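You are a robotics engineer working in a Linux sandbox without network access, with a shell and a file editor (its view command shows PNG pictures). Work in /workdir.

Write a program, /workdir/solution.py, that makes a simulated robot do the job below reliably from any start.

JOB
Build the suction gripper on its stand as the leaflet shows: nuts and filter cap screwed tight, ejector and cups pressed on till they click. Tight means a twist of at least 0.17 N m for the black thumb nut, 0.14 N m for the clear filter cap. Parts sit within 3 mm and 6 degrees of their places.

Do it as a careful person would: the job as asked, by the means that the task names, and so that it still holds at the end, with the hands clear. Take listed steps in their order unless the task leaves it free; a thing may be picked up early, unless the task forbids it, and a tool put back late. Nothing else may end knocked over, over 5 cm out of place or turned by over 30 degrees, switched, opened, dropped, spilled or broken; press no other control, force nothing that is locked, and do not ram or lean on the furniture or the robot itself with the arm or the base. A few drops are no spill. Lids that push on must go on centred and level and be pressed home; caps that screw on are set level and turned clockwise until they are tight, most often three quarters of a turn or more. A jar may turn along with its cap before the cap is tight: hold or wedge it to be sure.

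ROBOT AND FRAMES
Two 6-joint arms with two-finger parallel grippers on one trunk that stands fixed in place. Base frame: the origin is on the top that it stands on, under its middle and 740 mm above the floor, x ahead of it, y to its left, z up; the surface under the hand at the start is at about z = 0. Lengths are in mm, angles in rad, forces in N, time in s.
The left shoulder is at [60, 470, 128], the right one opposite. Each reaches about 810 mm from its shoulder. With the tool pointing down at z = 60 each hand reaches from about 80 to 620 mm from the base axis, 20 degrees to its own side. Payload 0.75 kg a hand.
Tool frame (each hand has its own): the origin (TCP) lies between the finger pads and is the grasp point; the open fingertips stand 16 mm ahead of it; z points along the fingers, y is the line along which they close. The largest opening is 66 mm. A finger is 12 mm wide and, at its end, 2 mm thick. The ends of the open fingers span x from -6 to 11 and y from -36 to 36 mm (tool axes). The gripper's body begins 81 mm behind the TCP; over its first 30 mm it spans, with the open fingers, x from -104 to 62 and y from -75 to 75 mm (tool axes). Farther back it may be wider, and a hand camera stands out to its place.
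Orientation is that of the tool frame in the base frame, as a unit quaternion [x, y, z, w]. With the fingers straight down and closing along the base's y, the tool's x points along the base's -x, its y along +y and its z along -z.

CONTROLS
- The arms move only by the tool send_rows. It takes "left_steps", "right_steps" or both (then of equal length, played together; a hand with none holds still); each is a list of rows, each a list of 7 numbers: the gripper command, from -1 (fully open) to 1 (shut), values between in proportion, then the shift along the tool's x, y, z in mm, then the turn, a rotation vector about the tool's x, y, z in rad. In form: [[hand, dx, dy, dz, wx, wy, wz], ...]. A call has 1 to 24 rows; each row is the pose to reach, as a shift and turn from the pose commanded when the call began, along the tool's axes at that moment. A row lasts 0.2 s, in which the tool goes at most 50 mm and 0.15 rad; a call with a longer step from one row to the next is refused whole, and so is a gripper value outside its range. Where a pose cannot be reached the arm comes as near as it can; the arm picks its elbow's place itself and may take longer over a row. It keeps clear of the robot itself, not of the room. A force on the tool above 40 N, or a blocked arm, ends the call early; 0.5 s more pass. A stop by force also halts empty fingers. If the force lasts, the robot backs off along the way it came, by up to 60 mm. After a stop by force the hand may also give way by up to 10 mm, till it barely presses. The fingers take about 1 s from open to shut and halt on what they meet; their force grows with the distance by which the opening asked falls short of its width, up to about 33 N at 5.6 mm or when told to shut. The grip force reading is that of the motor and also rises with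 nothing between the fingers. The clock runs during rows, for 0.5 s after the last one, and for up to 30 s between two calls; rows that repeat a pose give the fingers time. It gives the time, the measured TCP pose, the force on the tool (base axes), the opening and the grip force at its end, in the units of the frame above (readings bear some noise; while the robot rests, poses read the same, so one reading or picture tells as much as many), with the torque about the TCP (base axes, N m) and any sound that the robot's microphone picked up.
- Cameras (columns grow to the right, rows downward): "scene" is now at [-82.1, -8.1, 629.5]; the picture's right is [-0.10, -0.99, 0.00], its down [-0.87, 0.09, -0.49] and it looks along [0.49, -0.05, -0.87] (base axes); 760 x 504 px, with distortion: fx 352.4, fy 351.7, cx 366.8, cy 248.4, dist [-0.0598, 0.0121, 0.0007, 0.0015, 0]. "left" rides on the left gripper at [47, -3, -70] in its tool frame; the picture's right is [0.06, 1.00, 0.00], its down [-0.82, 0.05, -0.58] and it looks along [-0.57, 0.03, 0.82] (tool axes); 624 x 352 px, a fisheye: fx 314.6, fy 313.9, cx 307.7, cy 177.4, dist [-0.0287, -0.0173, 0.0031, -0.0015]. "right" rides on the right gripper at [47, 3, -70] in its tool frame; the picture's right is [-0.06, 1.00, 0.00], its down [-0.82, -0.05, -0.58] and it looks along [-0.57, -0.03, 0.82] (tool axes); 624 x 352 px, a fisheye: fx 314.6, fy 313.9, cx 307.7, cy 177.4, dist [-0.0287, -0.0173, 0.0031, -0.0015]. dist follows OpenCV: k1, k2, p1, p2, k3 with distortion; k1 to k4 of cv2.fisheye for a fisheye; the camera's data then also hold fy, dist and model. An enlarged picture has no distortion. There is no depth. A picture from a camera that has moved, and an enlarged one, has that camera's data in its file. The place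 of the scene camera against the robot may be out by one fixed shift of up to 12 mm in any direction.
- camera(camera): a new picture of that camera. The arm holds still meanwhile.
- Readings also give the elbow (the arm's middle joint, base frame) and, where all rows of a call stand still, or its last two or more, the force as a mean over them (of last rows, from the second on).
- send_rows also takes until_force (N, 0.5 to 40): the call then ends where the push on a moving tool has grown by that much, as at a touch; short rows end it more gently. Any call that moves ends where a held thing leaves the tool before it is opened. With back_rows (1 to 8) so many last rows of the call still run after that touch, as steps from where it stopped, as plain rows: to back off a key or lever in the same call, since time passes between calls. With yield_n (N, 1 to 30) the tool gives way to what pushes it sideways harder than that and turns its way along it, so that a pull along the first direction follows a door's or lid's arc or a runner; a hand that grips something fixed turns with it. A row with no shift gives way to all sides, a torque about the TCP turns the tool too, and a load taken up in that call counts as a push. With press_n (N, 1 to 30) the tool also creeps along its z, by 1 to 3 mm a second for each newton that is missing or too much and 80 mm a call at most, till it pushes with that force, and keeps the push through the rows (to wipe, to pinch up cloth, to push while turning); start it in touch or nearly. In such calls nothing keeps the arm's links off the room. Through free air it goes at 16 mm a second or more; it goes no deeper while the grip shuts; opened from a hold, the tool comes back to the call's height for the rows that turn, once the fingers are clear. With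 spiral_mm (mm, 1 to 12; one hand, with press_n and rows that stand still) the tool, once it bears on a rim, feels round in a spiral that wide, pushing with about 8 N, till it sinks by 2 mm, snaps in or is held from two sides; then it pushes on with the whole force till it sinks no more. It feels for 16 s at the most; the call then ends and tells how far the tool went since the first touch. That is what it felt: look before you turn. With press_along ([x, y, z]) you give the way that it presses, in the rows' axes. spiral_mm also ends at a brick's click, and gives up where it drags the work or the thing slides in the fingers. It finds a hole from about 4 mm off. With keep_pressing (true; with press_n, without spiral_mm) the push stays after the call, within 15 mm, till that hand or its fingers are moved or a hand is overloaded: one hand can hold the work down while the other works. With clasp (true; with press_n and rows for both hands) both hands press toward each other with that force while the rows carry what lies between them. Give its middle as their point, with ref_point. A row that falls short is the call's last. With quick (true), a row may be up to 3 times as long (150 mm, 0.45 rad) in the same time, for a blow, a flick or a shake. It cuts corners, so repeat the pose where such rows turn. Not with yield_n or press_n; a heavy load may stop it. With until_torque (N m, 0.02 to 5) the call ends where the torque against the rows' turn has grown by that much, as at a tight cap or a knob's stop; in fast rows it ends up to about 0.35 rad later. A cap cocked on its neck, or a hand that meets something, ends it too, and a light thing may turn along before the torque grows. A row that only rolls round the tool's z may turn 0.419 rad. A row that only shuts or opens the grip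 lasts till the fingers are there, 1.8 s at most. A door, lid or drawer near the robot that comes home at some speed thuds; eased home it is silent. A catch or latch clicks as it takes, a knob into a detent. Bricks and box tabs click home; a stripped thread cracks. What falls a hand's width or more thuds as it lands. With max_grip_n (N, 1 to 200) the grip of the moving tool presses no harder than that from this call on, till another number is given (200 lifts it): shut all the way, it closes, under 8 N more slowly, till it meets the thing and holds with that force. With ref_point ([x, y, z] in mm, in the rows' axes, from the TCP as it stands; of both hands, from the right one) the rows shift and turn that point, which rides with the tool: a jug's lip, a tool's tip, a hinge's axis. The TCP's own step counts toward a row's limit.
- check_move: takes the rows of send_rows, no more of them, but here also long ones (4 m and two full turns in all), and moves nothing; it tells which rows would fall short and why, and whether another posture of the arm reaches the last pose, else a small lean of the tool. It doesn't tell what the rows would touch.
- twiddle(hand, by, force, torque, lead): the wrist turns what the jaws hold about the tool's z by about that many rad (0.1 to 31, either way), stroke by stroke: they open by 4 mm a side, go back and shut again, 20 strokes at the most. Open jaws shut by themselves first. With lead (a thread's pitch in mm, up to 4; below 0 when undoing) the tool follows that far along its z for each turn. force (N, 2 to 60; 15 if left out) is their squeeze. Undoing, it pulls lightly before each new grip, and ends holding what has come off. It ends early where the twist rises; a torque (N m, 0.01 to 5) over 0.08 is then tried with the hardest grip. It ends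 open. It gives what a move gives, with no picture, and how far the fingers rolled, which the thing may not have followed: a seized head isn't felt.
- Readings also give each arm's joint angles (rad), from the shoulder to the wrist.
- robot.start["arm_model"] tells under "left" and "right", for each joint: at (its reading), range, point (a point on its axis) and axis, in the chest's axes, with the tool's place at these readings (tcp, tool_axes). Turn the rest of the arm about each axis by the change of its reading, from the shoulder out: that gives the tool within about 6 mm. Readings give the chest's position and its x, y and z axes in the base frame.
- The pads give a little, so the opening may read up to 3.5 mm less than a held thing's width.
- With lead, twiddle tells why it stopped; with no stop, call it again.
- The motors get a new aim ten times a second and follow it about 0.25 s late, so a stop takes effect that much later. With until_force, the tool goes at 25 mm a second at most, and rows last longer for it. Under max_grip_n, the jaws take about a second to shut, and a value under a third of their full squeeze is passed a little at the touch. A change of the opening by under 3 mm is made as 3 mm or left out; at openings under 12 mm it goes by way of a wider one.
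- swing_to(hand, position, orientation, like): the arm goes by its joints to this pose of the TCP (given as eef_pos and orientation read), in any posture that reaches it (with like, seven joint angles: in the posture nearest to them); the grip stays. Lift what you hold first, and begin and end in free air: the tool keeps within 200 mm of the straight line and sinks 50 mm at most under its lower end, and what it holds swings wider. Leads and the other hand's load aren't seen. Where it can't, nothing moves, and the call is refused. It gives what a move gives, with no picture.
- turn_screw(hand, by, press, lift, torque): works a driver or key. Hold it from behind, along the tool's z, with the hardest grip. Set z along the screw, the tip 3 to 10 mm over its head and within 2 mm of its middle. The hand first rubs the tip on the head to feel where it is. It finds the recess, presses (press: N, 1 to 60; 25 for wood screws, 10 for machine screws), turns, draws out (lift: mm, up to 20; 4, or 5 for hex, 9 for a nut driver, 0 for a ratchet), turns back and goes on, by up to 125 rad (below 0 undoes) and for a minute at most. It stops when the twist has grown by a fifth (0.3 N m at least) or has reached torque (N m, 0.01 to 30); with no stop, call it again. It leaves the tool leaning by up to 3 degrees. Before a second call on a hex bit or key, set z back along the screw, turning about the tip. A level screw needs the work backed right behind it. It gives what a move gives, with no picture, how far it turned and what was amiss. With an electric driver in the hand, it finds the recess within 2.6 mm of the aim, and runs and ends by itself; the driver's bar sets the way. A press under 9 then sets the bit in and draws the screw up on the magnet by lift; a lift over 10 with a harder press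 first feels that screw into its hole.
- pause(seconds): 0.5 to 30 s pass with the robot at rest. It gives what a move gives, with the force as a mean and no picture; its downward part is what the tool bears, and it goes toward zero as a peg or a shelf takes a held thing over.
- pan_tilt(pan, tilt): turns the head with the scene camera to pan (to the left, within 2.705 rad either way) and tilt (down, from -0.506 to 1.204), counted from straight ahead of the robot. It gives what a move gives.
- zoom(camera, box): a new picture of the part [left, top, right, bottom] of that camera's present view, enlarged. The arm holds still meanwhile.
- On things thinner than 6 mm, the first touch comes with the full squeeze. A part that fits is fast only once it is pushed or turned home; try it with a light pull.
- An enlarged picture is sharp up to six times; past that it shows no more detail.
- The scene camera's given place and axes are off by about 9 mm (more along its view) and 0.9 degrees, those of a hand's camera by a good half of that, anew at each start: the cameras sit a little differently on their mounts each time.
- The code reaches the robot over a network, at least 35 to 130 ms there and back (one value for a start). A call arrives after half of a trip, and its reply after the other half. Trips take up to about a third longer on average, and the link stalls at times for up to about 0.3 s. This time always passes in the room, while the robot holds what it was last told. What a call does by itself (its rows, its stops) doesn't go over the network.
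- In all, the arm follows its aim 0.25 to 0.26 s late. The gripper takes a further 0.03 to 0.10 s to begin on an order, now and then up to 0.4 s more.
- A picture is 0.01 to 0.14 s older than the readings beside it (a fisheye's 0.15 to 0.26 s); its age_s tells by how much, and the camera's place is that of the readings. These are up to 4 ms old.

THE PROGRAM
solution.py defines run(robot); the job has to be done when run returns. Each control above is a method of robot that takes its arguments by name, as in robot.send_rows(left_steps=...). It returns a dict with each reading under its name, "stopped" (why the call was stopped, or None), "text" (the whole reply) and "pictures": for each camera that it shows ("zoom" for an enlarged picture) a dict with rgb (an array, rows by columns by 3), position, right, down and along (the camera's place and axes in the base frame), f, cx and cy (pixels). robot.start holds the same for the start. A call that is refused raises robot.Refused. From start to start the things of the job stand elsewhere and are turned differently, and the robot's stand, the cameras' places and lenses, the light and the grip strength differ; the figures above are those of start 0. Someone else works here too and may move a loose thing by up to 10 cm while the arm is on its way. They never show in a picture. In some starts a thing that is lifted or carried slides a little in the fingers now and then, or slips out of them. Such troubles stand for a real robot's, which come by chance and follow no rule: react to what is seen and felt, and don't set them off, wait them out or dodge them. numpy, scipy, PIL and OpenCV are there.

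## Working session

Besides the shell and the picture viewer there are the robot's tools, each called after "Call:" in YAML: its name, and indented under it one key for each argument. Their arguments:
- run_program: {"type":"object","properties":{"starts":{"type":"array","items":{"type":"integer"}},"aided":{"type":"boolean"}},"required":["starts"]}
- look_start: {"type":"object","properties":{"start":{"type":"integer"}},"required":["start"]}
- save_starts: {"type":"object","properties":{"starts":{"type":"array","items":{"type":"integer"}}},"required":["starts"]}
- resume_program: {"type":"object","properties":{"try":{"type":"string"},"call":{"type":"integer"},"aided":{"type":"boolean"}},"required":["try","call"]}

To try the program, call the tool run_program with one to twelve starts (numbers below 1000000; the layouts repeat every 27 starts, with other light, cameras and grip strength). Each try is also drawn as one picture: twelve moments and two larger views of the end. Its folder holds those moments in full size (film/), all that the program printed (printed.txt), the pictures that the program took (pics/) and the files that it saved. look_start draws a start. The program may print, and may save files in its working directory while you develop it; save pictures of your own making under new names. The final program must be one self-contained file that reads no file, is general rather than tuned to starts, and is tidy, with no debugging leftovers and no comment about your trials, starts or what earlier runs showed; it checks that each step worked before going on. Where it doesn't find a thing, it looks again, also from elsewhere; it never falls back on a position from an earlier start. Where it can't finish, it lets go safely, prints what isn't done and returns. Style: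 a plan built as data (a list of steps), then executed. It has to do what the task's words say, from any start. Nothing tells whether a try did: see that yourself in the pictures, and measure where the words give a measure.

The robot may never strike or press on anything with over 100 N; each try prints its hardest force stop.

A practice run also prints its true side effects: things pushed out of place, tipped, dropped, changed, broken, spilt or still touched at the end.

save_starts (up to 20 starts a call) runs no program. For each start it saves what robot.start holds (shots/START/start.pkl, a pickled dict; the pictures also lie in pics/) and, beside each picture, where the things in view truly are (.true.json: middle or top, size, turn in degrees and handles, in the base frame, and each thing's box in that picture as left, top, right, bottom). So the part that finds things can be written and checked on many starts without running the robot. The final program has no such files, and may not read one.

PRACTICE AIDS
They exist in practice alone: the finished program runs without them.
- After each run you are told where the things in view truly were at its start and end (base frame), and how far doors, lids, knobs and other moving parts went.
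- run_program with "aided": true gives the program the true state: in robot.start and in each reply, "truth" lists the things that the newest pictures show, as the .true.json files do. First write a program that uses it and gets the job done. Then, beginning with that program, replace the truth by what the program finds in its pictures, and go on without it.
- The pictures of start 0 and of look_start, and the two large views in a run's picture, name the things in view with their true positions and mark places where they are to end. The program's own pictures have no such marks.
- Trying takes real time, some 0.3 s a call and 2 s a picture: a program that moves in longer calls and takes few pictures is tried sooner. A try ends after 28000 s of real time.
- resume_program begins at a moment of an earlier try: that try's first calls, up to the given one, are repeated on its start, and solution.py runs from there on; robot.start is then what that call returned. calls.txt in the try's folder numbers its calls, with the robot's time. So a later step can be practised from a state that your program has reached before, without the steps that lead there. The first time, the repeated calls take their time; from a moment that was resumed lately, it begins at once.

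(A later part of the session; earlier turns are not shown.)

```bash
cd /workdir; cat src/00_head.py src/10_geometry.py src/30_views.py
```

```text
"""Builds the suction gripper on its stand, as its leaflet shows.

The head camera surveys the bench and the hand cameras correct the arms' readings. Each part is found by fitting
its drawing to the pictures, stood up if it lies, measured in the fingers, lined up by sight and then pushed or
screwed home. PLAN, at the end, lists the steps; each is checked before the next one begins.
"""
import collections
import contextlib
import functools
import itertools

import cv2
import numpy as np
from scipy.linalg import block_diag
from scipy.spatial import ConvexHull
from scipy.spatial.transform import Rotation

DEGREE = np.pi / 180
# ---------------------------------------------------------------- rigid motions

UP = np.array([0.0, 0.0, 1.0])


def rot(vector):
    return cv2.Rodrigues(np.asarray(vector, float))[0]


def rot_x(angle):
    return rot([angle, 0.0, 0.0])


def rot_y(angle):
    return rot([0.0, angle, 0.0])


def rot_z(angle):
    return rot([0.0, 0.0, angle])


def turn_of(matrix):
    return Rotation.from_matrix(matrix[:3, :3]).as_rotvec()


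def frame(turn=None, place=(0.0, 0.0, 0.0)):
    pose = np.eye(4)
    if turn is not None:
        pose[:3, :3] = turn
    pose[:3, 3] = place
    return pose


def shift(x=0.0, y=0.0, z=0.0):
    return frame(None, (x, y, z))


def raised(poses, height):
    return shift(z=height) @ poses


def inverse(pose):
    return frame(pose[:3, :3].T, -pose[:3, :3].T @ pose[:3, 3])


def apply(pose, points):
    return np.asarray(points, float) @ pose[:3, :3].T + pose[:3, 3]


def nudged(pose, step):
    """The pose after a small shift and turn along its own axes."""
    return pose @ frame(rot(step[3:]), step[:3])


def offset(pose, origin):
    """Shift and turn from origin to pose, along the axes of origin."""
    relative = inverse(origin) @ pose
    return np.r_[relative[:3, 3], turn_of(relative)]


def gap(pose, origin):
    """Shift and turn from origin to pose, along the base's axes."""
    return np.r_[pose[:3, 3] - origin[:3, 3], turn_of(pose[:3, :3] @ origin[:3, :3].T)]


def unit(vectors):
    vectors = np.asarray(vectors, float)
    return vectors / np.maximum(np.linalg.norm(vectors, axis=-1, keepdims=True), 1e-9)


def norm(vector):
    return float(np.linalg.norm(vector))


def wrap(angle):
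    return (angle + np.pi) % (2 * np.pi) - np.pi


def angle_between(a, b):
    return float(np.arccos(np.clip(unit(a) @ unit(b), -1, 1)))


def swing(a, b):
    """The shortest turn that takes direction a to direction b."""
    axis = np.cross(a, b)
    if norm(axis) < 1e-9:
        axis = np.cross(a, [0.6, 0.8, 0.01])
    return rot(unit(axis) * angle_between(a, b))


def heading(vector):
    return float(np.arctan2(vector[1], vector[0]))
# ---------------------------------------------------------------- pictures and model fitting

BENCH_COLOUR = np.array([135.0, 152.0, 141.0])
FAINTEST_EDGE = 0.09
DRAWS = np.vstack([np.zeros(6), np.random.default_rng(0).normal(size=(3000, 6))])


def neutral(warm, cool):
    return [(0.055 + 0.6 * warm + 0.4 * cool) / 0.06, (0.13 - warm) / 0.1, (cool + 0.2) / 0.1, (0.25 - cool) / 0.1]


# Each test takes log(red / green), log(blue / green) and the log of the brightness against the bench's.
PAINT_TESTS = {
    "red": lambda warm, cool, level: [(warm - 2 * cool - 0.6) / 0.35, (warm - 0.42) / 0.2],
    "yellow": lambda warm, cool, level: [(-0.33 - cool) / 0.25, (0.45 - warm) / 0.2, (warm + 0.08) / 0.1],
    "blue": lambda warm, cool, level: [(cool - warm - 0.4) / 0.3],
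    "pink": lambda warm, cool, level: [(warm - 0.12) / 0.12, (cool + 0.02) / 0.06, (0.65 - warm) / 0.2],
    "dark": lambda warm, cool, level: [(-0.66 - level) / 0.4, (0.2 - np.abs(warm)) / 0.15, (0.2 - np.abs(cool)) / 0.15],
    "light": lambda warm, cool, level: [(level + 0.2) / 0.3, *neutral(warm, cool)],
    "grey": lambda warm, cool, level: neutral(warm, cool),
    "bench": lambda warm, cool, level: [-neutral(warm, cool)[0], (0.08 - cool) / 0.1, (cool + 0.3) / 0.1],
}


class View:
    """An enlarged (pinhole) picture, with the pose of its camera in the base frame and what rides with it."""

    def __init__(self, picture, pose, balance=(1.0, 1.0, 1.0)):
        self.rgb = picture["rgb"].astype(np.float32) * np.float32(balance)
        self.f, self.centre = picture["f"], np.array([picture["cx"], picture["cy"]])
        self.size = np.array(self.rgb.shape[1::-1])
        self.pose, self.riders = pose, []
        self.tone = cv2.GaussianBlur(np.sqrt(self.rgb + 4), (0, 0), 0.8)
        self.maps = {}

    @property
    def covers(self):
        return [Body(rider.shape, self.pose @ rider.pose) for rider in self.riders]

    def white_balance(self):
        """The gains that give the bench top its usual colour."""
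        r, g, b = colours = np.log(self.rgb[::3, ::3].reshape(-1, 3).T + 6)
        green = (g - 0.6 * r - 0.4 * b > 0.04) & (b - r < 0.35) & (g > 4.2)
        return BENCH_COLOUR / (np.exp(np.median(colours[:, green], 1)) - 6) if green.mean() > 0.05 else np.ones(3)

    def project(self, points):
        local = apply(inverse(self.pose), points)
        return local[..., :2] / np.maximum(local[..., 2:], 1e-3) * self.f + self.centre

    def rays(self, pixels):
        flat = (np.asarray(pixels, float) - self.centre) / self.f
        return np.concatenate([flat, np.ones_like(flat[..., :1])], -1) @ self.pose[:3, :3].T

    def on_level(self, pixels, z):
        rays = self.rays(pixels)
        return self.pose[:3, 3] + rays * (z - self.pose[2, 3]) / np.minimum(rays[..., 2:], -1e-3)

    def scale(self, point):
        """Pixels per mm at this point."""
        return self.f / max(apply(inverse(self.pose), point)[2], 20.0)

    def holds(self, pixels, margin=3):
        return ((pixels > margin) & (pixels < self.size - 1 - margin)).all(-1)

    def behind(self, points, body, depth=0.0):
        """Which points the body hides, if they lay deeper by so much along their lines of sight."""
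        back, eye = inverse(body.pose), self.pose[:3, 3]
        return body.shape.hides(apply(back, points + depth * unit(points - eye)), apply(back, eye))

    def share_seen(self, body, others):
        """How much of the body lies in the picture, with nothing known in front of it."""
        points = apply(body.pose, body.shape.dots)
        seen = self.holds(self.project(points))
        for other in (*others, *self.covers):
            if other is not body and seen.any():
                seen &= ~self.behind(points, other, -2.0)
        return seen.mean()

    def paint(self, name):
        """How much each pixel looks like this paint, from 0 to 1."""
        if "colour" not in self.maps:
            r, g, b = cv2.split(np.log(cv2.GaussianBlur(self.rgb, (0, 0), 1.0) + 6))
            self.maps["colour"] = r - g, b - g, (r + g + b) / 3 - np.log(BENCH_COLOUR.mean() + 6)
        if name not in self.maps:
            self.maps[name] = np.clip(np.minimum.reduce(PAINT_TESTS[name](*self.maps["colour"])) + 0.5, 0, 1)
        return self.maps[name]

    def grain(self, blur):
        """The direction (as a doubled angle) and clarity of the edges round each pixel."""
        blur = 1.5 ** round(np.log(max(blur, 1)) / np.log(1.5))
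        if "grain" not in self.maps:
            gx, gy = (cv2.Sobel(self.tone, cv2.CV_32F, a, 1 - a, scale=1 / 8) for a in (1, 0))
            xx, yy, xy = (cv2.transform(a * b, np.ones((1, 3))) for a, b in ((gx, gx), (gy, gy), (gx, gy)))
            self.maps["grain"] = np.dstack([xx - yy, 2 * xy]) / (xx + yy + 0.15 ** 2)[..., None]
        if blur not in self.maps:
            self.maps[blur] = cv2.GaussianBlur(self.maps["grain"], (0, 0), blur) * max(1, blur / 2)
        return self.maps[blur]

    def edges(self, body, others=(), step=6.0):
        """The body's edges that this view should show: local points, pixels, outward normals, paints."""
        local_eye = apply(inverse(body.pose), self.pose[:3, 3])
        spacing = max(step / self.scale(body.middle), body.shape.radius / 90)
        points, tangents, outs, paints = body.shape.edges(local_eye, spacing)
        world = apply(body.pose, points)
        pixels = self.project(world)
        keep = np.flatnonzero(self.holds(pixels))
        keep = keep[~body.shape.hides((points + 0.25 * outs)[keep], local_eye)]
        lifted = apply(body.pose, points + 0.25 * outs)
        for other in (*others, *self.covers):
            if other is not body and len(keep):
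                keep = keep[~self.behind(lifted[keep], other)]
        along = self.project(world[keep] + 0.1 * tangents[keep] @ body.pose[:3, :3].T) - pixels[keep]
        normals = unit(along[:, ::-1] * [1, -1])
        outward = ((self.project(lifted[keep]) - pixels[keep]) * normals).sum(1)
        return points[keep], pixels[keep], normals * np.where(outward < 0, -1, 1)[:, None], paints[keep]

    def sample(self, image, pixels):
        return cv2.remap(image, pixels.astype(np.float32), None, cv2.INTER_LINEAR, borderMode=cv2.BORDER_REPLICATE)

    def steps_across(self, pixels, normals, reach):
        """The three clearest steps in tone along each normal: their offsets and strengths."""
        offsets = np.arange(-reach - 2, reach + 3.0)
        line = pixels[:, None] + offsets[:, None] * normals[:, None]
        aside = (normals[:, ::-1] * [1, -1])[:, None] * 1.3
        tones = sum(self.sample(self.tone, line + k * aside) for k in (-1, 0, 1)) / 3
        slope = np.linalg.norm(tones[:, 2:] - tones[:, :-2], axis=2) / 2
        before, middle, after = slope[:, :-2], slope[:, 1:-1], slope[:, 2:]
        peaks = np.where((middle >= before) & (middle > after), middle, 0)
        place = offsets[2:-2] + 0.5 * (before - after) / np.minimum(before - 2 * middle + after, -1e-6)
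        best = np.argsort(-peaks, 1)[:, :3]
        strength = np.take_along_axis(peaks, best, 1)
        strength[(strength < FAINTEST_EDGE) | (strength < 0.25 * strength[:, :1])] = 0
        return np.take_along_axis(place, best, 1), strength


class Sketch:
    """The edges that one picture shows of a body, pinned to its shape, by which it can be followed."""

    def __init__(self, view, body):
        points, pixels, normals, _ = view.edges(body, step=3.0)
        places, strengths = view.steps_across(pixels, normals, 3) if len(points) else np.zeros((2, 0, 1))
        relative, clear = inverse(view.pose) @ body.pose, strengths[:, 0] > 0.2
        outs, tangents = (np.c_[flat, 0 * points[:, 0]] @ relative[:3, :3] for flat in (normals, normals[:, ::-1] * [1, -1]))
        points = points + outs * places[:, :1] * apply(relative, points)[:, 2:] / view.f
        self.marks = points[clear], tangents[clear], outs[clear], np.zeros(clear.sum(), int)
        self.middle, self.radius = body.shape.middle, body.shape.radius
        self.score = max(score(view, Body(self, body.pose)), 0.2)

    def edges(self, eye, step):
        return self.marks

    @staticmethod
    def hides(points, eye):
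        return np.zeros(len(points), bool)


def stiffness(spread):
    """Information matrix of independent spreads (mm, mm, mm, degrees, degrees, degrees)."""
    return np.diag(1 / (np.array(spread, float) * [1, 1, 1, DEGREE, DEGREE, DEGREE]) ** 2)


def fit(views, bodies, free, others=(), reaches=(10, 5, 3), anchors=None):
    """Move the free bodies and views until the bodies' edges lie on the edges in the pictures.

    free maps a body or view to the information matrix, along its own axes, that ties it to its anchor, or else
    to its present pose. Returns the joint information matrix.
    """
    movers = list(free)
    anchors = [(anchors or {}).get(mover, mover.pose) for mover in movers]
    prior = block_diag(*free.values())
    information = prior
    for reach in reaches:
        marks = []
        for view in views:
            for body in bodies:
                points, pixels, normals, _ = view.edges(body, (*bodies, *others))
                if len(points):
                    places, strengths = view.steps_across(pixels, normals, reach)
                    levels = (pixels * normals).sum(1)[:, None] + places
                    marks.append((view, body, points, normals, levels, strengths))
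        for width in np.geomspace(reach * 1.3, max(reach * 0.45, 1.4), 5):
            information = prior.copy()
            pull = prior @ np.concatenate([offset(m.pose, a) for m, a in zip(movers, anchors)])
            for view, body, points, normals, levels, strengths in marks:
                relative = inverse(view.pose) @ body.pose
                local = apply(relative, points)
                flat = local[:, :2] / local[:, 2:]
                misses = ((flat * view.f + view.centre) * normals).sum(1)[:, None] - levels
                trust = np.clip(1 - (misses / width) ** 2, 0, 1) ** 2 * np.minimum(strengths / 0.35, 1)
                pick = trust.argmax(1)[:, None]
                miss, weight = (np.take_along_axis(v, pick, 1)[:, 0] for v in (misses, trust))
                slope = np.c_[normals, -(normals * flat).sum(1)] * view.f / local[:, 2:]
                rows = np.zeros((len(points), 6 * len(movers)))
                if body in free:
                    own, k = slope @ relative[:3, :3], 6 * movers.index(body)
                    rows[:, k:k + 6] = np.c_[own, np.cross(points, own)]
                if view in free:
                    k = 6 * movers.index(view)
                    rows[:, k:k + 6] = -np.c_[slope, np.cross(local, slope)]
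                weight = weight / (0.35 * width) ** 2 * min(1, 80 / max(weight.sum(), 1))
                information += rows.T @ (rows * weight[:, None])
                pull += rows.T @ (miss * weight)
            step = -np.linalg.solve(information, pull)
            for k, mover in enumerate(movers):
                mover.pose = nudged(mover.pose, step[6 * k:6 * k + 6])
    return information


def camera_pose(picture):
    axes = np.c_[picture["right"], picture["down"], picture["along"]]
    return frame(Rotation.from_matrix(axes).as_matrix(), picture["position"])


def stitched(pictures):
    """One picture made of enlargements from a camera that stood still."""
    f = np.mean([picture["f"] for picture in pictures])
    spans = np.array([(np.array([(0, 0), p["rgb"].shape[1::-1]]) - [p["cx"], p["cy"]]) * f / p["f"] for p in pictures])
    low = spans[:, 0].min(0)
    width, height = (spans[:, 1].max(0) - low).astype(int)
    canvas = np.zeros((height, width, 3), np.uint8)
    for picture, (corner, _) in zip(pictures, spans):
        placing = np.c_[np.eye(2) * f / picture["f"], corner - low]
        cv2.warpAffine(picture["rgb"], placing, (width, height), canvas, cv2.INTER_LINEAR, cv2.BORDER_TRANSPARENT)
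    return dict(pictures[0], rgb=canvas, f=f, cx=-low[0], cy=-low[1])


def agreement(view, bodies, moves, blur, others=()):
    """For each rigid move of the bodies, how well their edges and paints agree with the picture (1 is perfect)."""
    marks = [view.edges(body, (*bodies, *others)) for body in bodies]
    points = np.vstack([apply(body.pose, mark[0]) for body, mark in zip(bodies, marks)])
    normals, paints = (np.concatenate([mark[k] for mark in marks]) for k in (2, 3))
    if len(points) < 4:
        return np.zeros(len(moves))
    seen = (inverse(view.pose) @ moves).astype(np.float32)
    local = points.astype(np.float32) @ seen[:, :3, :3].transpose(0, 2, 1) + seen[:, None, :3, 3]
    pixels = local[..., :2] / np.maximum(local[..., 2:], 1) * np.float32(view.f) + view.centre.astype(np.float32)
    weights = np.c_[normals[:, 0] ** 2 - normals[:, 1] ** 2, 2 * normals[:, 0] * normals[:, 1]].astype(np.float32)
    lines = (np.einsum("mpk,pk->mp", view.sample(view.grain(blur), pixels), weights) * view.holds(pixels)).sum(1)
    contrast = 0
    for paint in set(paints) - {0}:
        edge, out = pixels[:, paints == paint], normals[paints == paint].astype(np.float32) * (1.5 + blur)
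        inside, outside = (view.sample(view.paint(PAINTS[paint]), edge + way * out) for way in (-1, 1))
        contrast = contrast + (inside - 0.7 * outside).sum(1)
    return 0.6 * lines / (len(points) + 6) + 0.5 * contrast / ((paints > 0).sum() + 4)


def score(view, body, others=()):
    return float(agreement(view, [body], np.eye(4)[None], np.clip(0.5 * view.scale(body.middle), 1, 1.5), others)[0])


def shifts(reach, step):
    """Moves that cover a level disc."""
    marks = np.arange(-round(reach / step), round(reach / step) + 1) * step
    return np.array([shift(x, y) for x in marks for y in marks if np.hypot(x, y) <= reach + step / 2])


def tied(body, spread, axes=np.eye(3)):
    """The information matrix for a body whose middle may shift and turn by these spreads along the given axes."""
    turn = axes.T @ body.pose[:3, :3]
    lever = np.cross(np.eye(3), body.shape.middle).T
    motion = np.block([[turn, turn @ lever], [0 * turn, turn]])
    return motion.T @ stiffness(spread) @ motion


def locate(view, bodies, mover, information, others=(), loose=()):
    """Find the pose of the mover, which is the view or the one body, within the spread that its information allows.

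    Loose bodies may give a little meanwhile. Returns the bodies' agreement there, and the information then.
    """
    start, root = mover.pose, np.linalg.cholesky(np.linalg.inv(information))
    middles = np.array([body.middle for body in bodies])
    depth = max(np.linalg.norm(middles - view.pose[:3, 3], axis=1).min(), 80)
    lever = depth if mover is view else mover.shape.radius
    spread = np.linalg.norm(root * np.repeat([1, lever], 3)[:, None]) * view.f / depth / 1.5
    best, share = np.zeros(6), 1.3
    while share * spread > 2.5:
        draws = best + share * DRAWS[:3000 if share > 1 and spread > 10 else 900]
        steps = draws @ root.T
        nudges = np.tile(np.eye(4), (len(steps), 1, 1))
        nudges[:, :3, :3], nudges[:, :3, 3] = Rotation.from_rotvec(steps[:, 3:]).as_matrix(), steps[:, :3]
        moves = mover.pose @ np.linalg.inv(start @ nudges) if mover is view else start @ nudges @ inverse(mover.pose)
        scores = agreement(view, bodies, moves, np.clip(share * spread / 4, 1.5, 8), others)
        choice = (scores - 0.003 * (draws ** 2).sum(1)).argmax()
        best, mover.pose, share = draws[choice], start @ nudges[choice], share * 0.42
    kept = {body: body.pose for body in loose}
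    free = {mover: information} | {body: tied(body, (0.8, 0.8, 0.2, 0.05, 0.05, 0.25)) for body in loose}
    known = fit([view], bodies, free, others, (6, 4, 2), {mover: start})
    result = float(agreement(view, bodies, np.eye(4)[None], 1.5, others)[0])
    for body, pose in kept.items():
        body.pose = pose
    return result, np.linalg.inv(np.linalg.inv(known)[:6, :6])


def pursue(view, body, spreads, axes, others, enough):
    """Fit a body that is about where it is thought to be, within ever wider spreads till its score is enough."""
    start, tries = body.pose, []
    for spread in spreads:
        body.pose = start
        result, _ = locate(view, [body], body, tied(body, spread, axes), others)
        tries.append((result - 0.08 * enough * len(tries), result, body.pose))
        if result > enough:
            break
    _, result, body.pose = max(tries, key=lambda entry: entry[0])
    _DEV['tries'] = [round(t[1], 2) for t in tries]  #DEV
    return result
```

```bash
cd /workdir; cat src/40_arm.py; cat src/dev.py
```

```text
# ---------------------------------------------------------------- arms

UPPER_ARM, UPPER_ARM_BEND = np.hypot(59.55, 300), np.arctan2(59.55, 300)
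FOREARM, WRIST_TO_TCP = 300.0, 199.75
WIDEST, FINGERTIPS = 66.0, 16.0
SHOULDERS = {"left": np.array([60.0, 470.0, 128.0]), "right": np.array([60.0, -470.0, 128.0])}
READING_SIGNS = {"left": np.array([-1, 1, 1, -1, 1, -1]), "right": np.ones(6)}
JOINTS_LOW = np.array([-2.9, -1.6, 0.3, -2.2, 0.25, -2.9])
JOINTS_HIGH = np.array([2.9, 1.12, 2.8, 2.2, 2.08, 2.9])
LAG_LOW = np.array([-10, -32, -26, -10, -12, -13]) / 1000
LAG_HIGH = np.array([10, 14, 14, 10, 12, 13]) / 1000
SLACK = np.array([19, 44, 38, 17, 16, 18]) / 1000
DEAD_BAND = np.array([10, 24, 17, 7, 6, 7]) / 1000
JOINT_STIFFNESS = np.array([88, 245, 235, 57, 78, 10])
FINGERS_DOWN = np.diag([-1.0, 1.0, -1.0])
WIDE, CLOSE = 0.096, 0.212
STEP, LIGHT_PUSH, FIRM_PUSH = 4.5, 5.0, 11.0


def arm_layout(shoulder, joints):
    """Tool poses, elbows and wrists for rows of joint angles."""
    waist, upper, lower = joints[:, :1], joints[:, 1:2] + UPPER_ARM_BEND, joints[:, 1:2] + joints[:, 2:3]
    outward = np.c_[np.cos(waist), np.sin(waist), 0 * waist]
    elbows = shoulder + UPPER_ARM * (np.sin(upper) * outward + np.cos(upper) * UP)
    wrists = elbows + FOREARM * (np.sin(lower) * outward + np.cos(lower) * UP)
    turns = Rotation.from_euler("ZY", np.c_[waist, lower - np.pi / 2]) * Rotation.from_euler("XYX", joints[:, 3:])
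    poses = np.tile(np.eye(4), (len(joints), 1, 1))
    poses[:, :3, :3] = turns.as_matrix() @ rot_y(np.pi / 2)
    poses[:, :3, 3] = wrists + WRIST_TO_TCP * poses[:, :3, 2]
    return poses, elbows, wrists


def arm_angles(shoulder, poses):
    """Joint angles, elbow up, for rows of tool poses; a pose out of reach gives a straight elbow."""
    x, y, z = (poses[:, :3, 3] - WRIST_TO_TCP * poses[:, :3, 2] - shoulder).T
    span, lean, waist = np.sqrt(x * x + y * y + z * z), np.arctan2(np.hypot(x, y), z), np.arctan2(y, x)
    upper, lower = (np.arccos(np.clip((a * a + span * span - b * b) / (2 * a * span), -1, 1))
                    for a, b in ((UPPER_ARM, FOREARM), (FOREARM, UPPER_ARM)))
    forearm = Rotation.from_euler("ZY", np.c_[waist, lean + lower - np.pi / 2]).as_matrix()
    m = forearm.transpose(0, 2, 1) @ poses[:, :3, :3] @ rot_y(-np.pi / 2)
    return np.c_[waist, lean - upper - UPPER_ARM_BEND, upper + lower + UPPER_ARM_BEND,
                 np.arctan2(m[:, 1, 0], -m[:, 2, 0]), np.arccos(np.clip(m[:, 0, 0], -1, 1)),
                 np.arctan2(m[:, 0, 1], m[:, 0, 2])]


def in_range(joints):
    return ((joints > JOINTS_LOW) & (joints < JOINTS_HIGH)).all(-1)


def grip_for(width):
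    return float(np.clip(1 - 2 * width / WIDEST, -1, 1))


class Trouble(Exception):
    """Something didn't go as expected."""


class Arm:
    """One arm: its readings, its commanded joints, and what the cameras have taught about its errors."""

    def __init__(self, robot, name):
        self.robot, self.name, self.shoulder = robot, name, SHOULDERS[name]
        self.read(robot.start)
        self.aim, self.grip, self.back, self.bearing = self.joints, -1.0, SLACK, SLACK
        self.stated_mount = inverse(self.stated(self.joints)) @ camera_pose(robot.start["pictures"][name])
        self.mount, self.balance = self.stated_mount, np.ones(3)
        self.errors = np.zeros(14)
        self.doubt = np.diag(np.array([0.035, 0.015, 0.015, 0.06, 0.06, 0.06, 0.003, 0.003,
                                       1.0, 1.0, 1.0, 0.008, 0.008, 0.008]) ** 2)
        self.fix, self.taught_at = np.eye(4), np.zeros(6)
        self.part, self.hold, self.sketch, self.sketched_at, self.clicked = None, None, None, 0.0, False

    @property
    def laden(self):
        return self.part is not None and not self.part.kind.small

    def read(self, reply):
        joints = np.delete(reply[self.name + "_joint angles"], 2) * READING_SIGNS[self.name]
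        self.read_pose(frame(self.stated(joints)[:3, :3], reply[self.name + "_eef_pos"]))
        self.opening = reply[self.name + "_grip_width"]
        self.wrench = np.r_[reply[self.name + "_wrist_force"], reply[self.name + "_torque"]]

    def read_pose(self, pose):
        self.joints = arm_angles(self.shoulder, pose[None])[0]

    def stated(self, joints):
        """The tool pose as the robot states it."""
        return arm_layout(self.shoulder, joints[None])[0][0]

    @staticmethod
    def bending(joints, errors):
        """True minus read joint angles: fixed offsets, and a sag that grows with the reach."""
        reach = np.sin(joints[:, 1:2] + UPPER_ARM_BEND) + np.sin(joints[:, 1:2] + joints[:, 2:3]) - 1.4
        return errors[:6] + reach * np.r_[0, errors[6:8], 0, 0, 0]

    def layout(self, joints, errors=None):
        """True tool poses, elbows and wrists for rows of read joint angles."""
        errors = self.errors if errors is None else errors
        poses, elbows, wrists = arm_layout(self.shoulder, joints + self.bending(joints, errors))
        return self.fix @ poses @ nudged(np.eye(4), errors[8:]), elbows, wrists

    def pose(self, joints=None):
        return self.layout((self.joints if joints is None else joints)[None])[0][0]

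    def solve(self, poses):
        """The joint readings at which the tool truly stands at these poses."""
        flanges = inverse(self.fix) @ np.reshape(poses, (-1, 4, 4)) @ inverse(nudged(np.eye(4), self.errors[8:]))
        joints = arm_angles(self.shoulder, flanges)
        return (joints - self.bending(joints, self.errors)).reshape(np.shape(poses)[:-2] + (6,))

    def camera_doubt(self):
        """How the camera's pose depends on the errors, and its covariance along its own axes."""
        nudges = self.errors + 1e-5 * np.eye(len(self.errors))
        camera = self.pose() @ self.mount
        slopes = np.array([offset(self.layout(self.joints[None], e)[0][0] @ self.mount, camera) for e in nudges]).T
        slopes /= 1e-5
        play = 4.0 if self.laden else 1.0
        return slopes, slopes @ self.doubt @ slopes.T + np.linalg.inv(stiffness([1.0] * 3 + [0.25] * 3)) * play

    def learn(self, camera, information):
        """Take in where a picture has shown the camera to be."""
        slopes, spread = self.camera_doubt()
        gain = self.doubt @ slopes.T @ np.linalg.inv(spread)
        if not self.laden and np.abs(self.joints - self.taught_at).max() > 0.2:
            self.taught_at = self.joints
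            self.errors = self.errors + gain @ offset(camera, self.pose() @ self.mount)
            self.doubt = self.doubt - gain @ (spread - np.linalg.inv(information)) @ gain.T
        self.fix = camera @ inverse(self.pose() @ self.mount)

    def call(self, control, **arguments):
        opening = self.opening
        reply = getattr(self.robot, control)(**arguments)
        self.read(reply)
        self.clicked |= any(sound in reply.get("heard", "") for sound in ("click", "snap"))
        if reply["stopped"]:
            self.aim = self.joints
        gone = "left the tool" in (reply["stopped"] or "") or self.opening < min(opening / 2, 6)
        if self.part and gone and not self.clicked:
            part, self.part = self.part, None
            part.lost = True
            raise Trouble(f"the {part.kind.name} slipped out of the fingers")
        return reply

    def follow(self, path, **options):
        """Command these joint angles row by row. Returns the last reply."""
        rows = []
        for before, after in zip([self.aim, *path], path):
            step = offset(self.stated(after), self.stated(before))
            rows += list(np.linspace(before, after, int(max(norm(step[:3]) / 46, norm(step[3:]) / 0.145)) + 2)[1:])
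        for first in range(0, len(rows), 24):
            stretch, origin = np.array(rows[first:first + 24]), self.stated(self.aim)
            steps = [[self.grip, *offset(pose, origin).tolist()] for pose in arm_layout(self.shoulder, stretch)[0]]
            reply = self.call("send_rows", **{self.name + "_steps": steps}, **options)
            if reply["stopped"]:
                return reply
            self.aim = stretch[-1]
        self.aim = self.joints + np.clip(self.aim - self.joints, LAG_LOW, LAG_HIGH)
        return reply

    def sweep(self, corners, pace):
        """Rows along straight stretches in joint space that ease in and out; pace is in mm a row."""
        corners = np.array([self.aim, *corners])
        fine = np.vstack([np.linspace(a, b, 40, endpoint=False) for a, b in zip(corners, corners[1:])] + [corners[-1]])
        poses = arm_layout(self.shoulder, fine)[0]
        turns = Rotation.from_matrix(poses[1:, :3, :3] @ poses[:-1, :3, :3].transpose(0, 2, 1)).magnitude()
        lengths = np.max([np.linalg.norm(np.diff(poses[:, :3, 3], axis=0), axis=1) / pace, turns / 0.14], 0)
        way = np.r_[0, np.cumsum(lengths + 1e-9)]
        count = int(way[-1]) + 2
        steps = np.minimum(np.minimum(np.arange(count) + 1, np.arange(count, 0, -1)) / 2, 1)
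        marks = np.cumsum(steps) / steps.sum() * way[-1]
        return list(np.array([np.interp(marks, way, column) for column in fine.T]).T)

    def line(self, start, end):
        """Joint angles along a straight line between two true poses."""
        move = gap(end, start)
        shares = np.linspace(0, 1, int(norm(move[:3]) / 15) + 2)[1:]
        return self.solve([frame(rot(move[3:] * s) @ start[:3, :3], start[:3, 3] + move[:3] * s) for s in shares])

    def come_down(self, corners, pace):
        """Sweep along these joint angles, and end with every joint bearing against its friction as self.back says."""
        rows, self.bearing = self.sweep([*corners[:-1], corners[-1] + self.back], pace), self.back
        return self.follow([*rows, *(corners[-1] + self.back * share for share in (0.8, 0.55, 0.3, 0.1, 0))])

    def bear_for(self, pose):
        """Let each joint bear the way that it turns when the tool sinks on this pose."""
        rise = self.solve(raised(pose, 12)) - self.solve(pose)
        self.back = np.where(np.abs(rise) > 0.003, np.sign(rise), [1, -1, -1, 1, 1, 1]) * np.maximum(np.abs(rise), SLACK)

    def settle(self, pose, within=0.9):
        """Come down again and again on a true pose, correcting the command, till the tool stands there."""
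        for gain in (1.0, 0.7, 0.5):
            if norm(gap(self.pose(), pose) * [1, 1, 0.25, 30, 30, 15]) < within:
                break
            self.come_down([self.aim + gain * (self.solve(pose) - self.joints)], 15)
            note('   settle', deg6(gap(self.pose(), pose)))  #DEV

    def glide(self, pose, pace=6, **options):
        """Go straight to a true pose; the command of a joint that has to turn round first crosses its dead band."""
        path = self.line(self.pose(), pose)
        ways = path[-1] - self.joints
        turning = (ways * self.bearing > 0) & (np.abs(ways) > 0.006)
        lag = self.aim - self.joints + turning * np.sign(ways) * DEAD_BAND
        self.bearing = np.where(turning, -self.bearing, self.bearing)
        rows = self.sweep([self.joints + lag, *(path + lag)], pace)
        return self.follow([*rows, rows[-1]], **options)

    def slopes(self):
        """How the tool shifts and turns with each joint."""
        return np.array([gap(self.pose(self.joints + 1e-5 * row), self.pose()) / 1e-5 for row in np.eye(6)])

    def lead(self, wrench):
        """How far the joints' commands have to lead for the tool to press with this force and torque."""
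        return self.slopes() @ (wrench / [1000, 1000, 1000, 1, 1, 1]) / JOINT_STIFFNESS

    def lower(self, way):
        """Go straight down by about this way, step by step, till the tool is held up; then take the load off."""
        top, lag, stalls = self.pose(), self.aim - self.joints, 0
        for asked in np.arange(1, way / STEP + 6) * STEP:
            before, aim = self.pose()[2, 3], self.solve(raised(top, -asked)) + lag
            stopped = self.follow([(self.aim + aim) / 2, aim, aim])["stopped"]
            note('   lower', asked, deg6(gap(self.pose(), top)), self.wrench[:3])  #DEV
            stalls = stalls + 1 if before - self.pose()[2, 3] < STEP / 3 else 0
            held_up = stopped or stalls > 2 or self.wrench[2] > (LIGHT_PUSH if stalls else FIRM_PUSH)
            if held_up or top[2, 3] - self.pose()[2, 3] > way + STEP:
                break
        self.follow([self.joints + lag] * 2)

    def rise(self, height, pace=12):
        self.glide(raised(self.pose(), height), pace)

    def feel_round(self):
        """Bear down lightly and lead the tool round in a spiral, by the wrist alone. Returns whether it sank."""
        height, lag = self.pose()[2, 3], self.aim - self.joints
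        centre = self.aim + self.lead(np.r_[-LIGHT_PUSH * UP, 0, 0, 0])
        sway, turns = np.linalg.pinv(self.slopes()[3:, [0, 1, 5]])[:2], np.linspace(0, 2, 21)
        for radius in (1, 3, 5):
            spiral = (radius + turns)[:, None] * np.c_[np.cos(2 * np.pi * turns), np.sin(2 * np.pi * turns)]
            self.follow([centre, *(centre + np.pad(spiral @ sway, ((0, 0), (3, 0)))), centre, centre])
            note('   circle', self.part.kind.name, radius, self.pose()[2, 3] - height, self.wrench[:3])  #DEV
            if self.pose()[2, 3] < height - 2:
                self.follow([self.joints + lag] * 2)
                return True
        return False

    def press(self, force):
        """Lead the command of each joint on, till the tool bears straight down with this force and no other."""
        pose = self.pose()  #DEV
        lead = self.lead(self.wrench - np.r_[force * UP, 0, 0, 0])
        self.follow([self.aim + share * lead for share in (0.3, 0.6, 0.8, 1, 1, 1, 1)])
        note('   press', force, self.wrench[:3], deg6(gap(self.pose(), pose)), self.opening, 'SNAP' * self.clicked)  #DEV

    def roll(self, angle, pace=0.4, rest=0, **options):
        """Turn the last joint alone, by so many rad a row, and stand still for so many rows."""
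        marks = [*np.linspace(0, angle, int(abs(angle) / pace) + 2)[1:], *[angle] * rest]
        self.aim = self.aim + np.eye(6)[5] * angle
        steps = [[self.grip, 0, 0, 0, 0, 0, float(mark)] for mark in marks]
        return self.call("send_rows", **{self.name + "_steps": steps}, **options)

    def screw(self, last, torque):
        """Turn the last joint on to this angle; where it stalls, turn on bit by bit till it bears this torque.

        Returns the torque that it bore in the end.
        """
        reply, twists = self.roll(last - self.aim[5], 0.3, until_torque=0.1), [0.0] * 3
        while reply["stopped"] and len(twists) < 20 and np.mean(twists[-3:]) < torque and self.aim[5] < JOINTS_HIGH[5]:
            self.roll(0.05, rest=3)
            twists.append(self.wrench[5])
        note('  stroke', self.joints[5], self.opening, np.array(twists[3:]) * 100)  #DEV
        return float(np.mean(twists[-3:]))

    def unscrew(self, first, last):
        """Turn what is between the open fingers back by one stroke."""
        opening = self.opening
        self.roll(last - self.aim[5])
        self.set_opening(0)
        self.roll(first - self.aim[5], 0.3)
        self.set_opening(opening)

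    def set_opening(self, width, **options):
        self.grip = grip_for(width)
        return self.follow([self.aim] * 2, **options)

    def take(self, thing, point, across):
        """Note that the pads have closed on this point of the thing, and have squared it to them."""
        hold = inverse(self.pose()) @ thing.pose
        point, squaring = apply(hold, point), frame(swing(hold[:3, :3] @ across, [0, 1, 0]))
        self.hold = shift(point[0], 0, point[2]) @ squaring @ shift(*-point) @ hold
        self.part, self.sketch, self.clicked, thing.origin = thing, None, False, thing.pose

    def look(self, trim):
        """An enlarged picture from the hand's camera, with this share cut off at either side."""
        height, width = self.robot.start["pictures"][self.name]["rgb"].shape[:2]
        box = [round(trim * width), 0, round((1 - trim) * width), height]
        picture = self.robot.zoom(camera=self.name, box=box)["pictures"]["zoom"]
        self.read_pose(camera_pose(picture) @ inverse(self.stated_mount))
        view = View(picture, self.pose() @ self.mount, self.balance)
        view.riders = [Body(hand_shape(round(self.opening)), inverse(self.mount))]
        if self.part:
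            self.part.pose = self.pose() @ self.hold
        return view

    def calibrate(self):
        """Find the camera's colour cast, and its place on the hand from where it sees the open fingers."""
        self.balance = np.ones(3)
        self.balance = self.look(WIDE).white_balance()
        view = self.look(WIDE)
        view.pose, view.riders = self.stated_mount, []
        fingers = Body(hand_shape(round(self.opening)), np.eye(4))
        result, _ = locate(view, [fingers], view, stiffness((5.5, 5.5, 5.5, 0.5, 0.5, 0.5)))
        note('mount', self.name, result, deg6(gap(view.pose, self.stated_mount)), self.balance)  #DEV
        if result > GOOD_SCORE:
            self.mount = view.pose
        return result > GOOD_SCORE
# ---- development harness
import pickle as _pickle, time as _time, traceback as _tb, os as _os, json as _json
cv2.setNumThreads(1)
np.set_printoptions(linewidth=220, suppress=True, precision=1)
class Recorder:
    def __init__(s, robot):
        s._r = robot; s.start = robot.start; s.Refused = robot.Refused; s.n = 0; s.t = 0; s.truth = None
        s._f = open('rec.pkl', 'wb'); _pickle.dump(robot.start, s._f)
    def __getattr__(s, name):
        def call(**kw):
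            s.n += 1
            r = getattr(s._r, name)(**kw); s.t = r.get('time', s.t); s.truth = r.get('truth', s.truth)
            d = dict(r); d['pictures'] = {k: {a: b for a, b in v.items() if a != 'rgb'} for k, v in r['pictures'].items()}
            _pickle.dump((s.n, name, kw, d), s._f); s._f.flush()
            if r.get('stopped'): note('STOPPED', name, r['stopped'])
            extra = [l for l in r['text'].split('\n') if l and not l.startswith(('time', 'left_', 'right_', 'chest', 'head', 'left joints', 'right joints'))]
            if extra and name not in ('zoom', 'camera'): note('TEXT', name, ' / '.join(extra)[:600])
            return r
        return call
_DEV = {}
def note(*a):
    if 'log' not in _DEV: _DEV['log'] = open('log.txt', 'w')
    R = _DEV.get('robot')
    print('[%d %.0fs c%.0f]' % (R.n, R.t, _time.process_time()) if R else '', *[('%.2f' % x if isinstance(x, (float, np.floating)) else x) for x in a], file=_DEV['log'], flush=True)
def show(view, bodies, tag):
    im = np.clip(view.rgb[:, :, ::-1], 0, 255).astype(np.uint8).copy()
    for b in bodies:
        P, uv, n, pt = view.edges(b, bodies, 9.0)
        if not len(P): continue
        pl, st = view.steps_across(uv, n, 3); ok = ((np.abs(pl) < 1.2) & (st > 0)).any(1)
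        for u, o in zip(uv, ok): cv2.circle(im, tuple((u * 16).astype(int)), 16, (0, 255, 0) if o else (255, 0, 255), -1, cv2.LINE_AA, 4)
    _os.makedirs('dbg', exist_ok=True); n = _DEV['robot'].n
    cv2.putText(im, '%d %s' % (n, tag), (5, 22), 0, 0.7, (0, 255, 255), 2)
    cv2.imwrite('dbg/%04d_%s.jpg' % (n, tag.replace(' ', '_')), im)
    with open('views.pkl', 'ab') as f: _pickle.dump((n, tag, view.pose, [(r.pose) for r in view.riders], [(b.kind.name, b.pose) for b in bodies if isinstance(b, Thing)]), f)
def _plain(a): return {k: (v.__dict__ if isinstance(v, Sketch) else v) for k, v in a.__dict__.items() if k not in ('robot', 'part')}
def deg6(g): return np.asarray(g) * [1, 1, 1, 57.3, 57.3, 57.3]
def checkpoint(builder, number):
    B = builder.bench; R = _DEV['robot']
    st = dict(step=number, call=R.n, time=R.t, pictures={k: v for k, v in R.start['pictures'].items()} if number == 0 else None, head=builder.head, low=B.low, high=B.high,
              rests=[b.pose for b in B.fixtures[3:]], things=[(t.kind.name, t.pose, t.fitted, t.score) for t in B.things],
              seated=[(tuple(s)[:2], B.things.index(t)) for s, t in builder.seated.items() if t in B.things],
              arms=[_plain(a) for a in builder.arms])
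    if _DEV.get('pictures') and st['pictures'] is None and not _DEV.get('saved'): st['pictures'] = _DEV['pictures']
    _DEV['saved'] = True
    with open('states.pkl', 'ab') as f: _pickle.dump(st, f)
def resume(builder):
    _DEV['builder'] = builder
    if not _RESUME: return 0
    run, step = _RESUME; f = open('/workdir/runs/%s/states.pkl' % run, 'rb'); S = []
    while True:
        try: S.append(_pickle.load(f))
        except EOFError: break
    st = [s for s in S if s['step'] == step][0]; B = builder.bench
    _DEV['robot'].n = st['call']
    builder.head, B.low, B.high = st['head'], st['low'], st['high']
    B.fixtures += [Body(KEEPER_REST, p) for p in st['rests']]
    for n, p, fitted, sc in st['things']:
        t = Thing(KINDS[n], p); t.fitted, t.score = fitted, sc; B.things.append(t)
    seats = [s.seat for s in PLAN if s.seat]; builder.done = set(PLAN[:step])
    for (name, place), k in st['seated']:
        builder.seated[min((s for s in seats if s.part == name), key=lambda s: norm(np.subtract(s.place, place)))] = B.things[k]
    for a, d in zip(builder.arms, st['arms']):
        a.__dict__.update(d); a.sketch = None; was = a.joints; a.read(_DEV['now']); a.aim = a.joints
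        note('resumed', a.name, deg6(gap(a.pose(), a.pose(was))))
    return step
_run = run
def run(robot):
    _DEV['robot'] = R = Recorder(robot)
    if _RESUME:
        _DEV['now'] = robot.start
        _DEV['pictures'] = _pickle.load(open('/workdir/runs/%s/states.pkl' % _RESUME[0], 'rb'))['pictures']
        R.start = _pickle.load(open('/workdir/runs/%s/rec.pkl' % _RESUME[0], 'rb')); R.start['pictures'] = _DEV['pictures']
    try: _run(R)
    except Exception: note(_tb.format_exc()); print(_tb.format_exc()[-150:])
def _snapshot(builder, arm):
    B = builder.bench
    return dict(call=_DEV['robot'].n, arm=arm.name, head=builder.head, low=B.low, high=B.high, rests=[b.pose for b in B.fixtures[3:]],
                things=[(t.kind.name, t.pose, t.fitted, t.score) for t in B.things], held=B.things.index(arm.part) if arm.part in B.things else None,
                arms=[_plain(a) for a in builder.arms])
_look = Arm.look
def _look_and_dump(arm, trim):
    view = _look(arm, trim)
    if 'builder' in _DEV:
        with open('looks.pkl', 'ab') as f: _pickle.dump(_snapshot(_DEV['builder'], arm), f)
    return view
Arm.look = _look_and_dump
def true(thing, base=None):
    """the true middle less the believed one (against the base's, if given), and the true tilt"""
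    T = _DEV['robot'].truth or []
    def near(t):
        c = [x for x in T if t.kind.name in x['name'].split() and 'holder' not in x['name'] and not (t.kind.name == 'filter' and 'cap' in x['name'])]
        return min(c, key=lambda x: norm(x['centre'] - t.middle)) if c else None
    x = near(thing)
    if x is None: return ''
    d = x['centre'] - thing.middle
    if base is not None:
        b = near(base) or _DEV.get(base.kind.name)
        if b is None: return ''
        _DEV[base.kind.name] = b; d = d - (b['centre'] - base.middle) * [1, 1, 0]
    return 'TRUE%+.1f,%+.1f,%+.1f/t%d~%d' % (*d, x['tilt'], np.degrees(np.arccos(np.clip(thing.pose[2, 2], -1, 1))))
```

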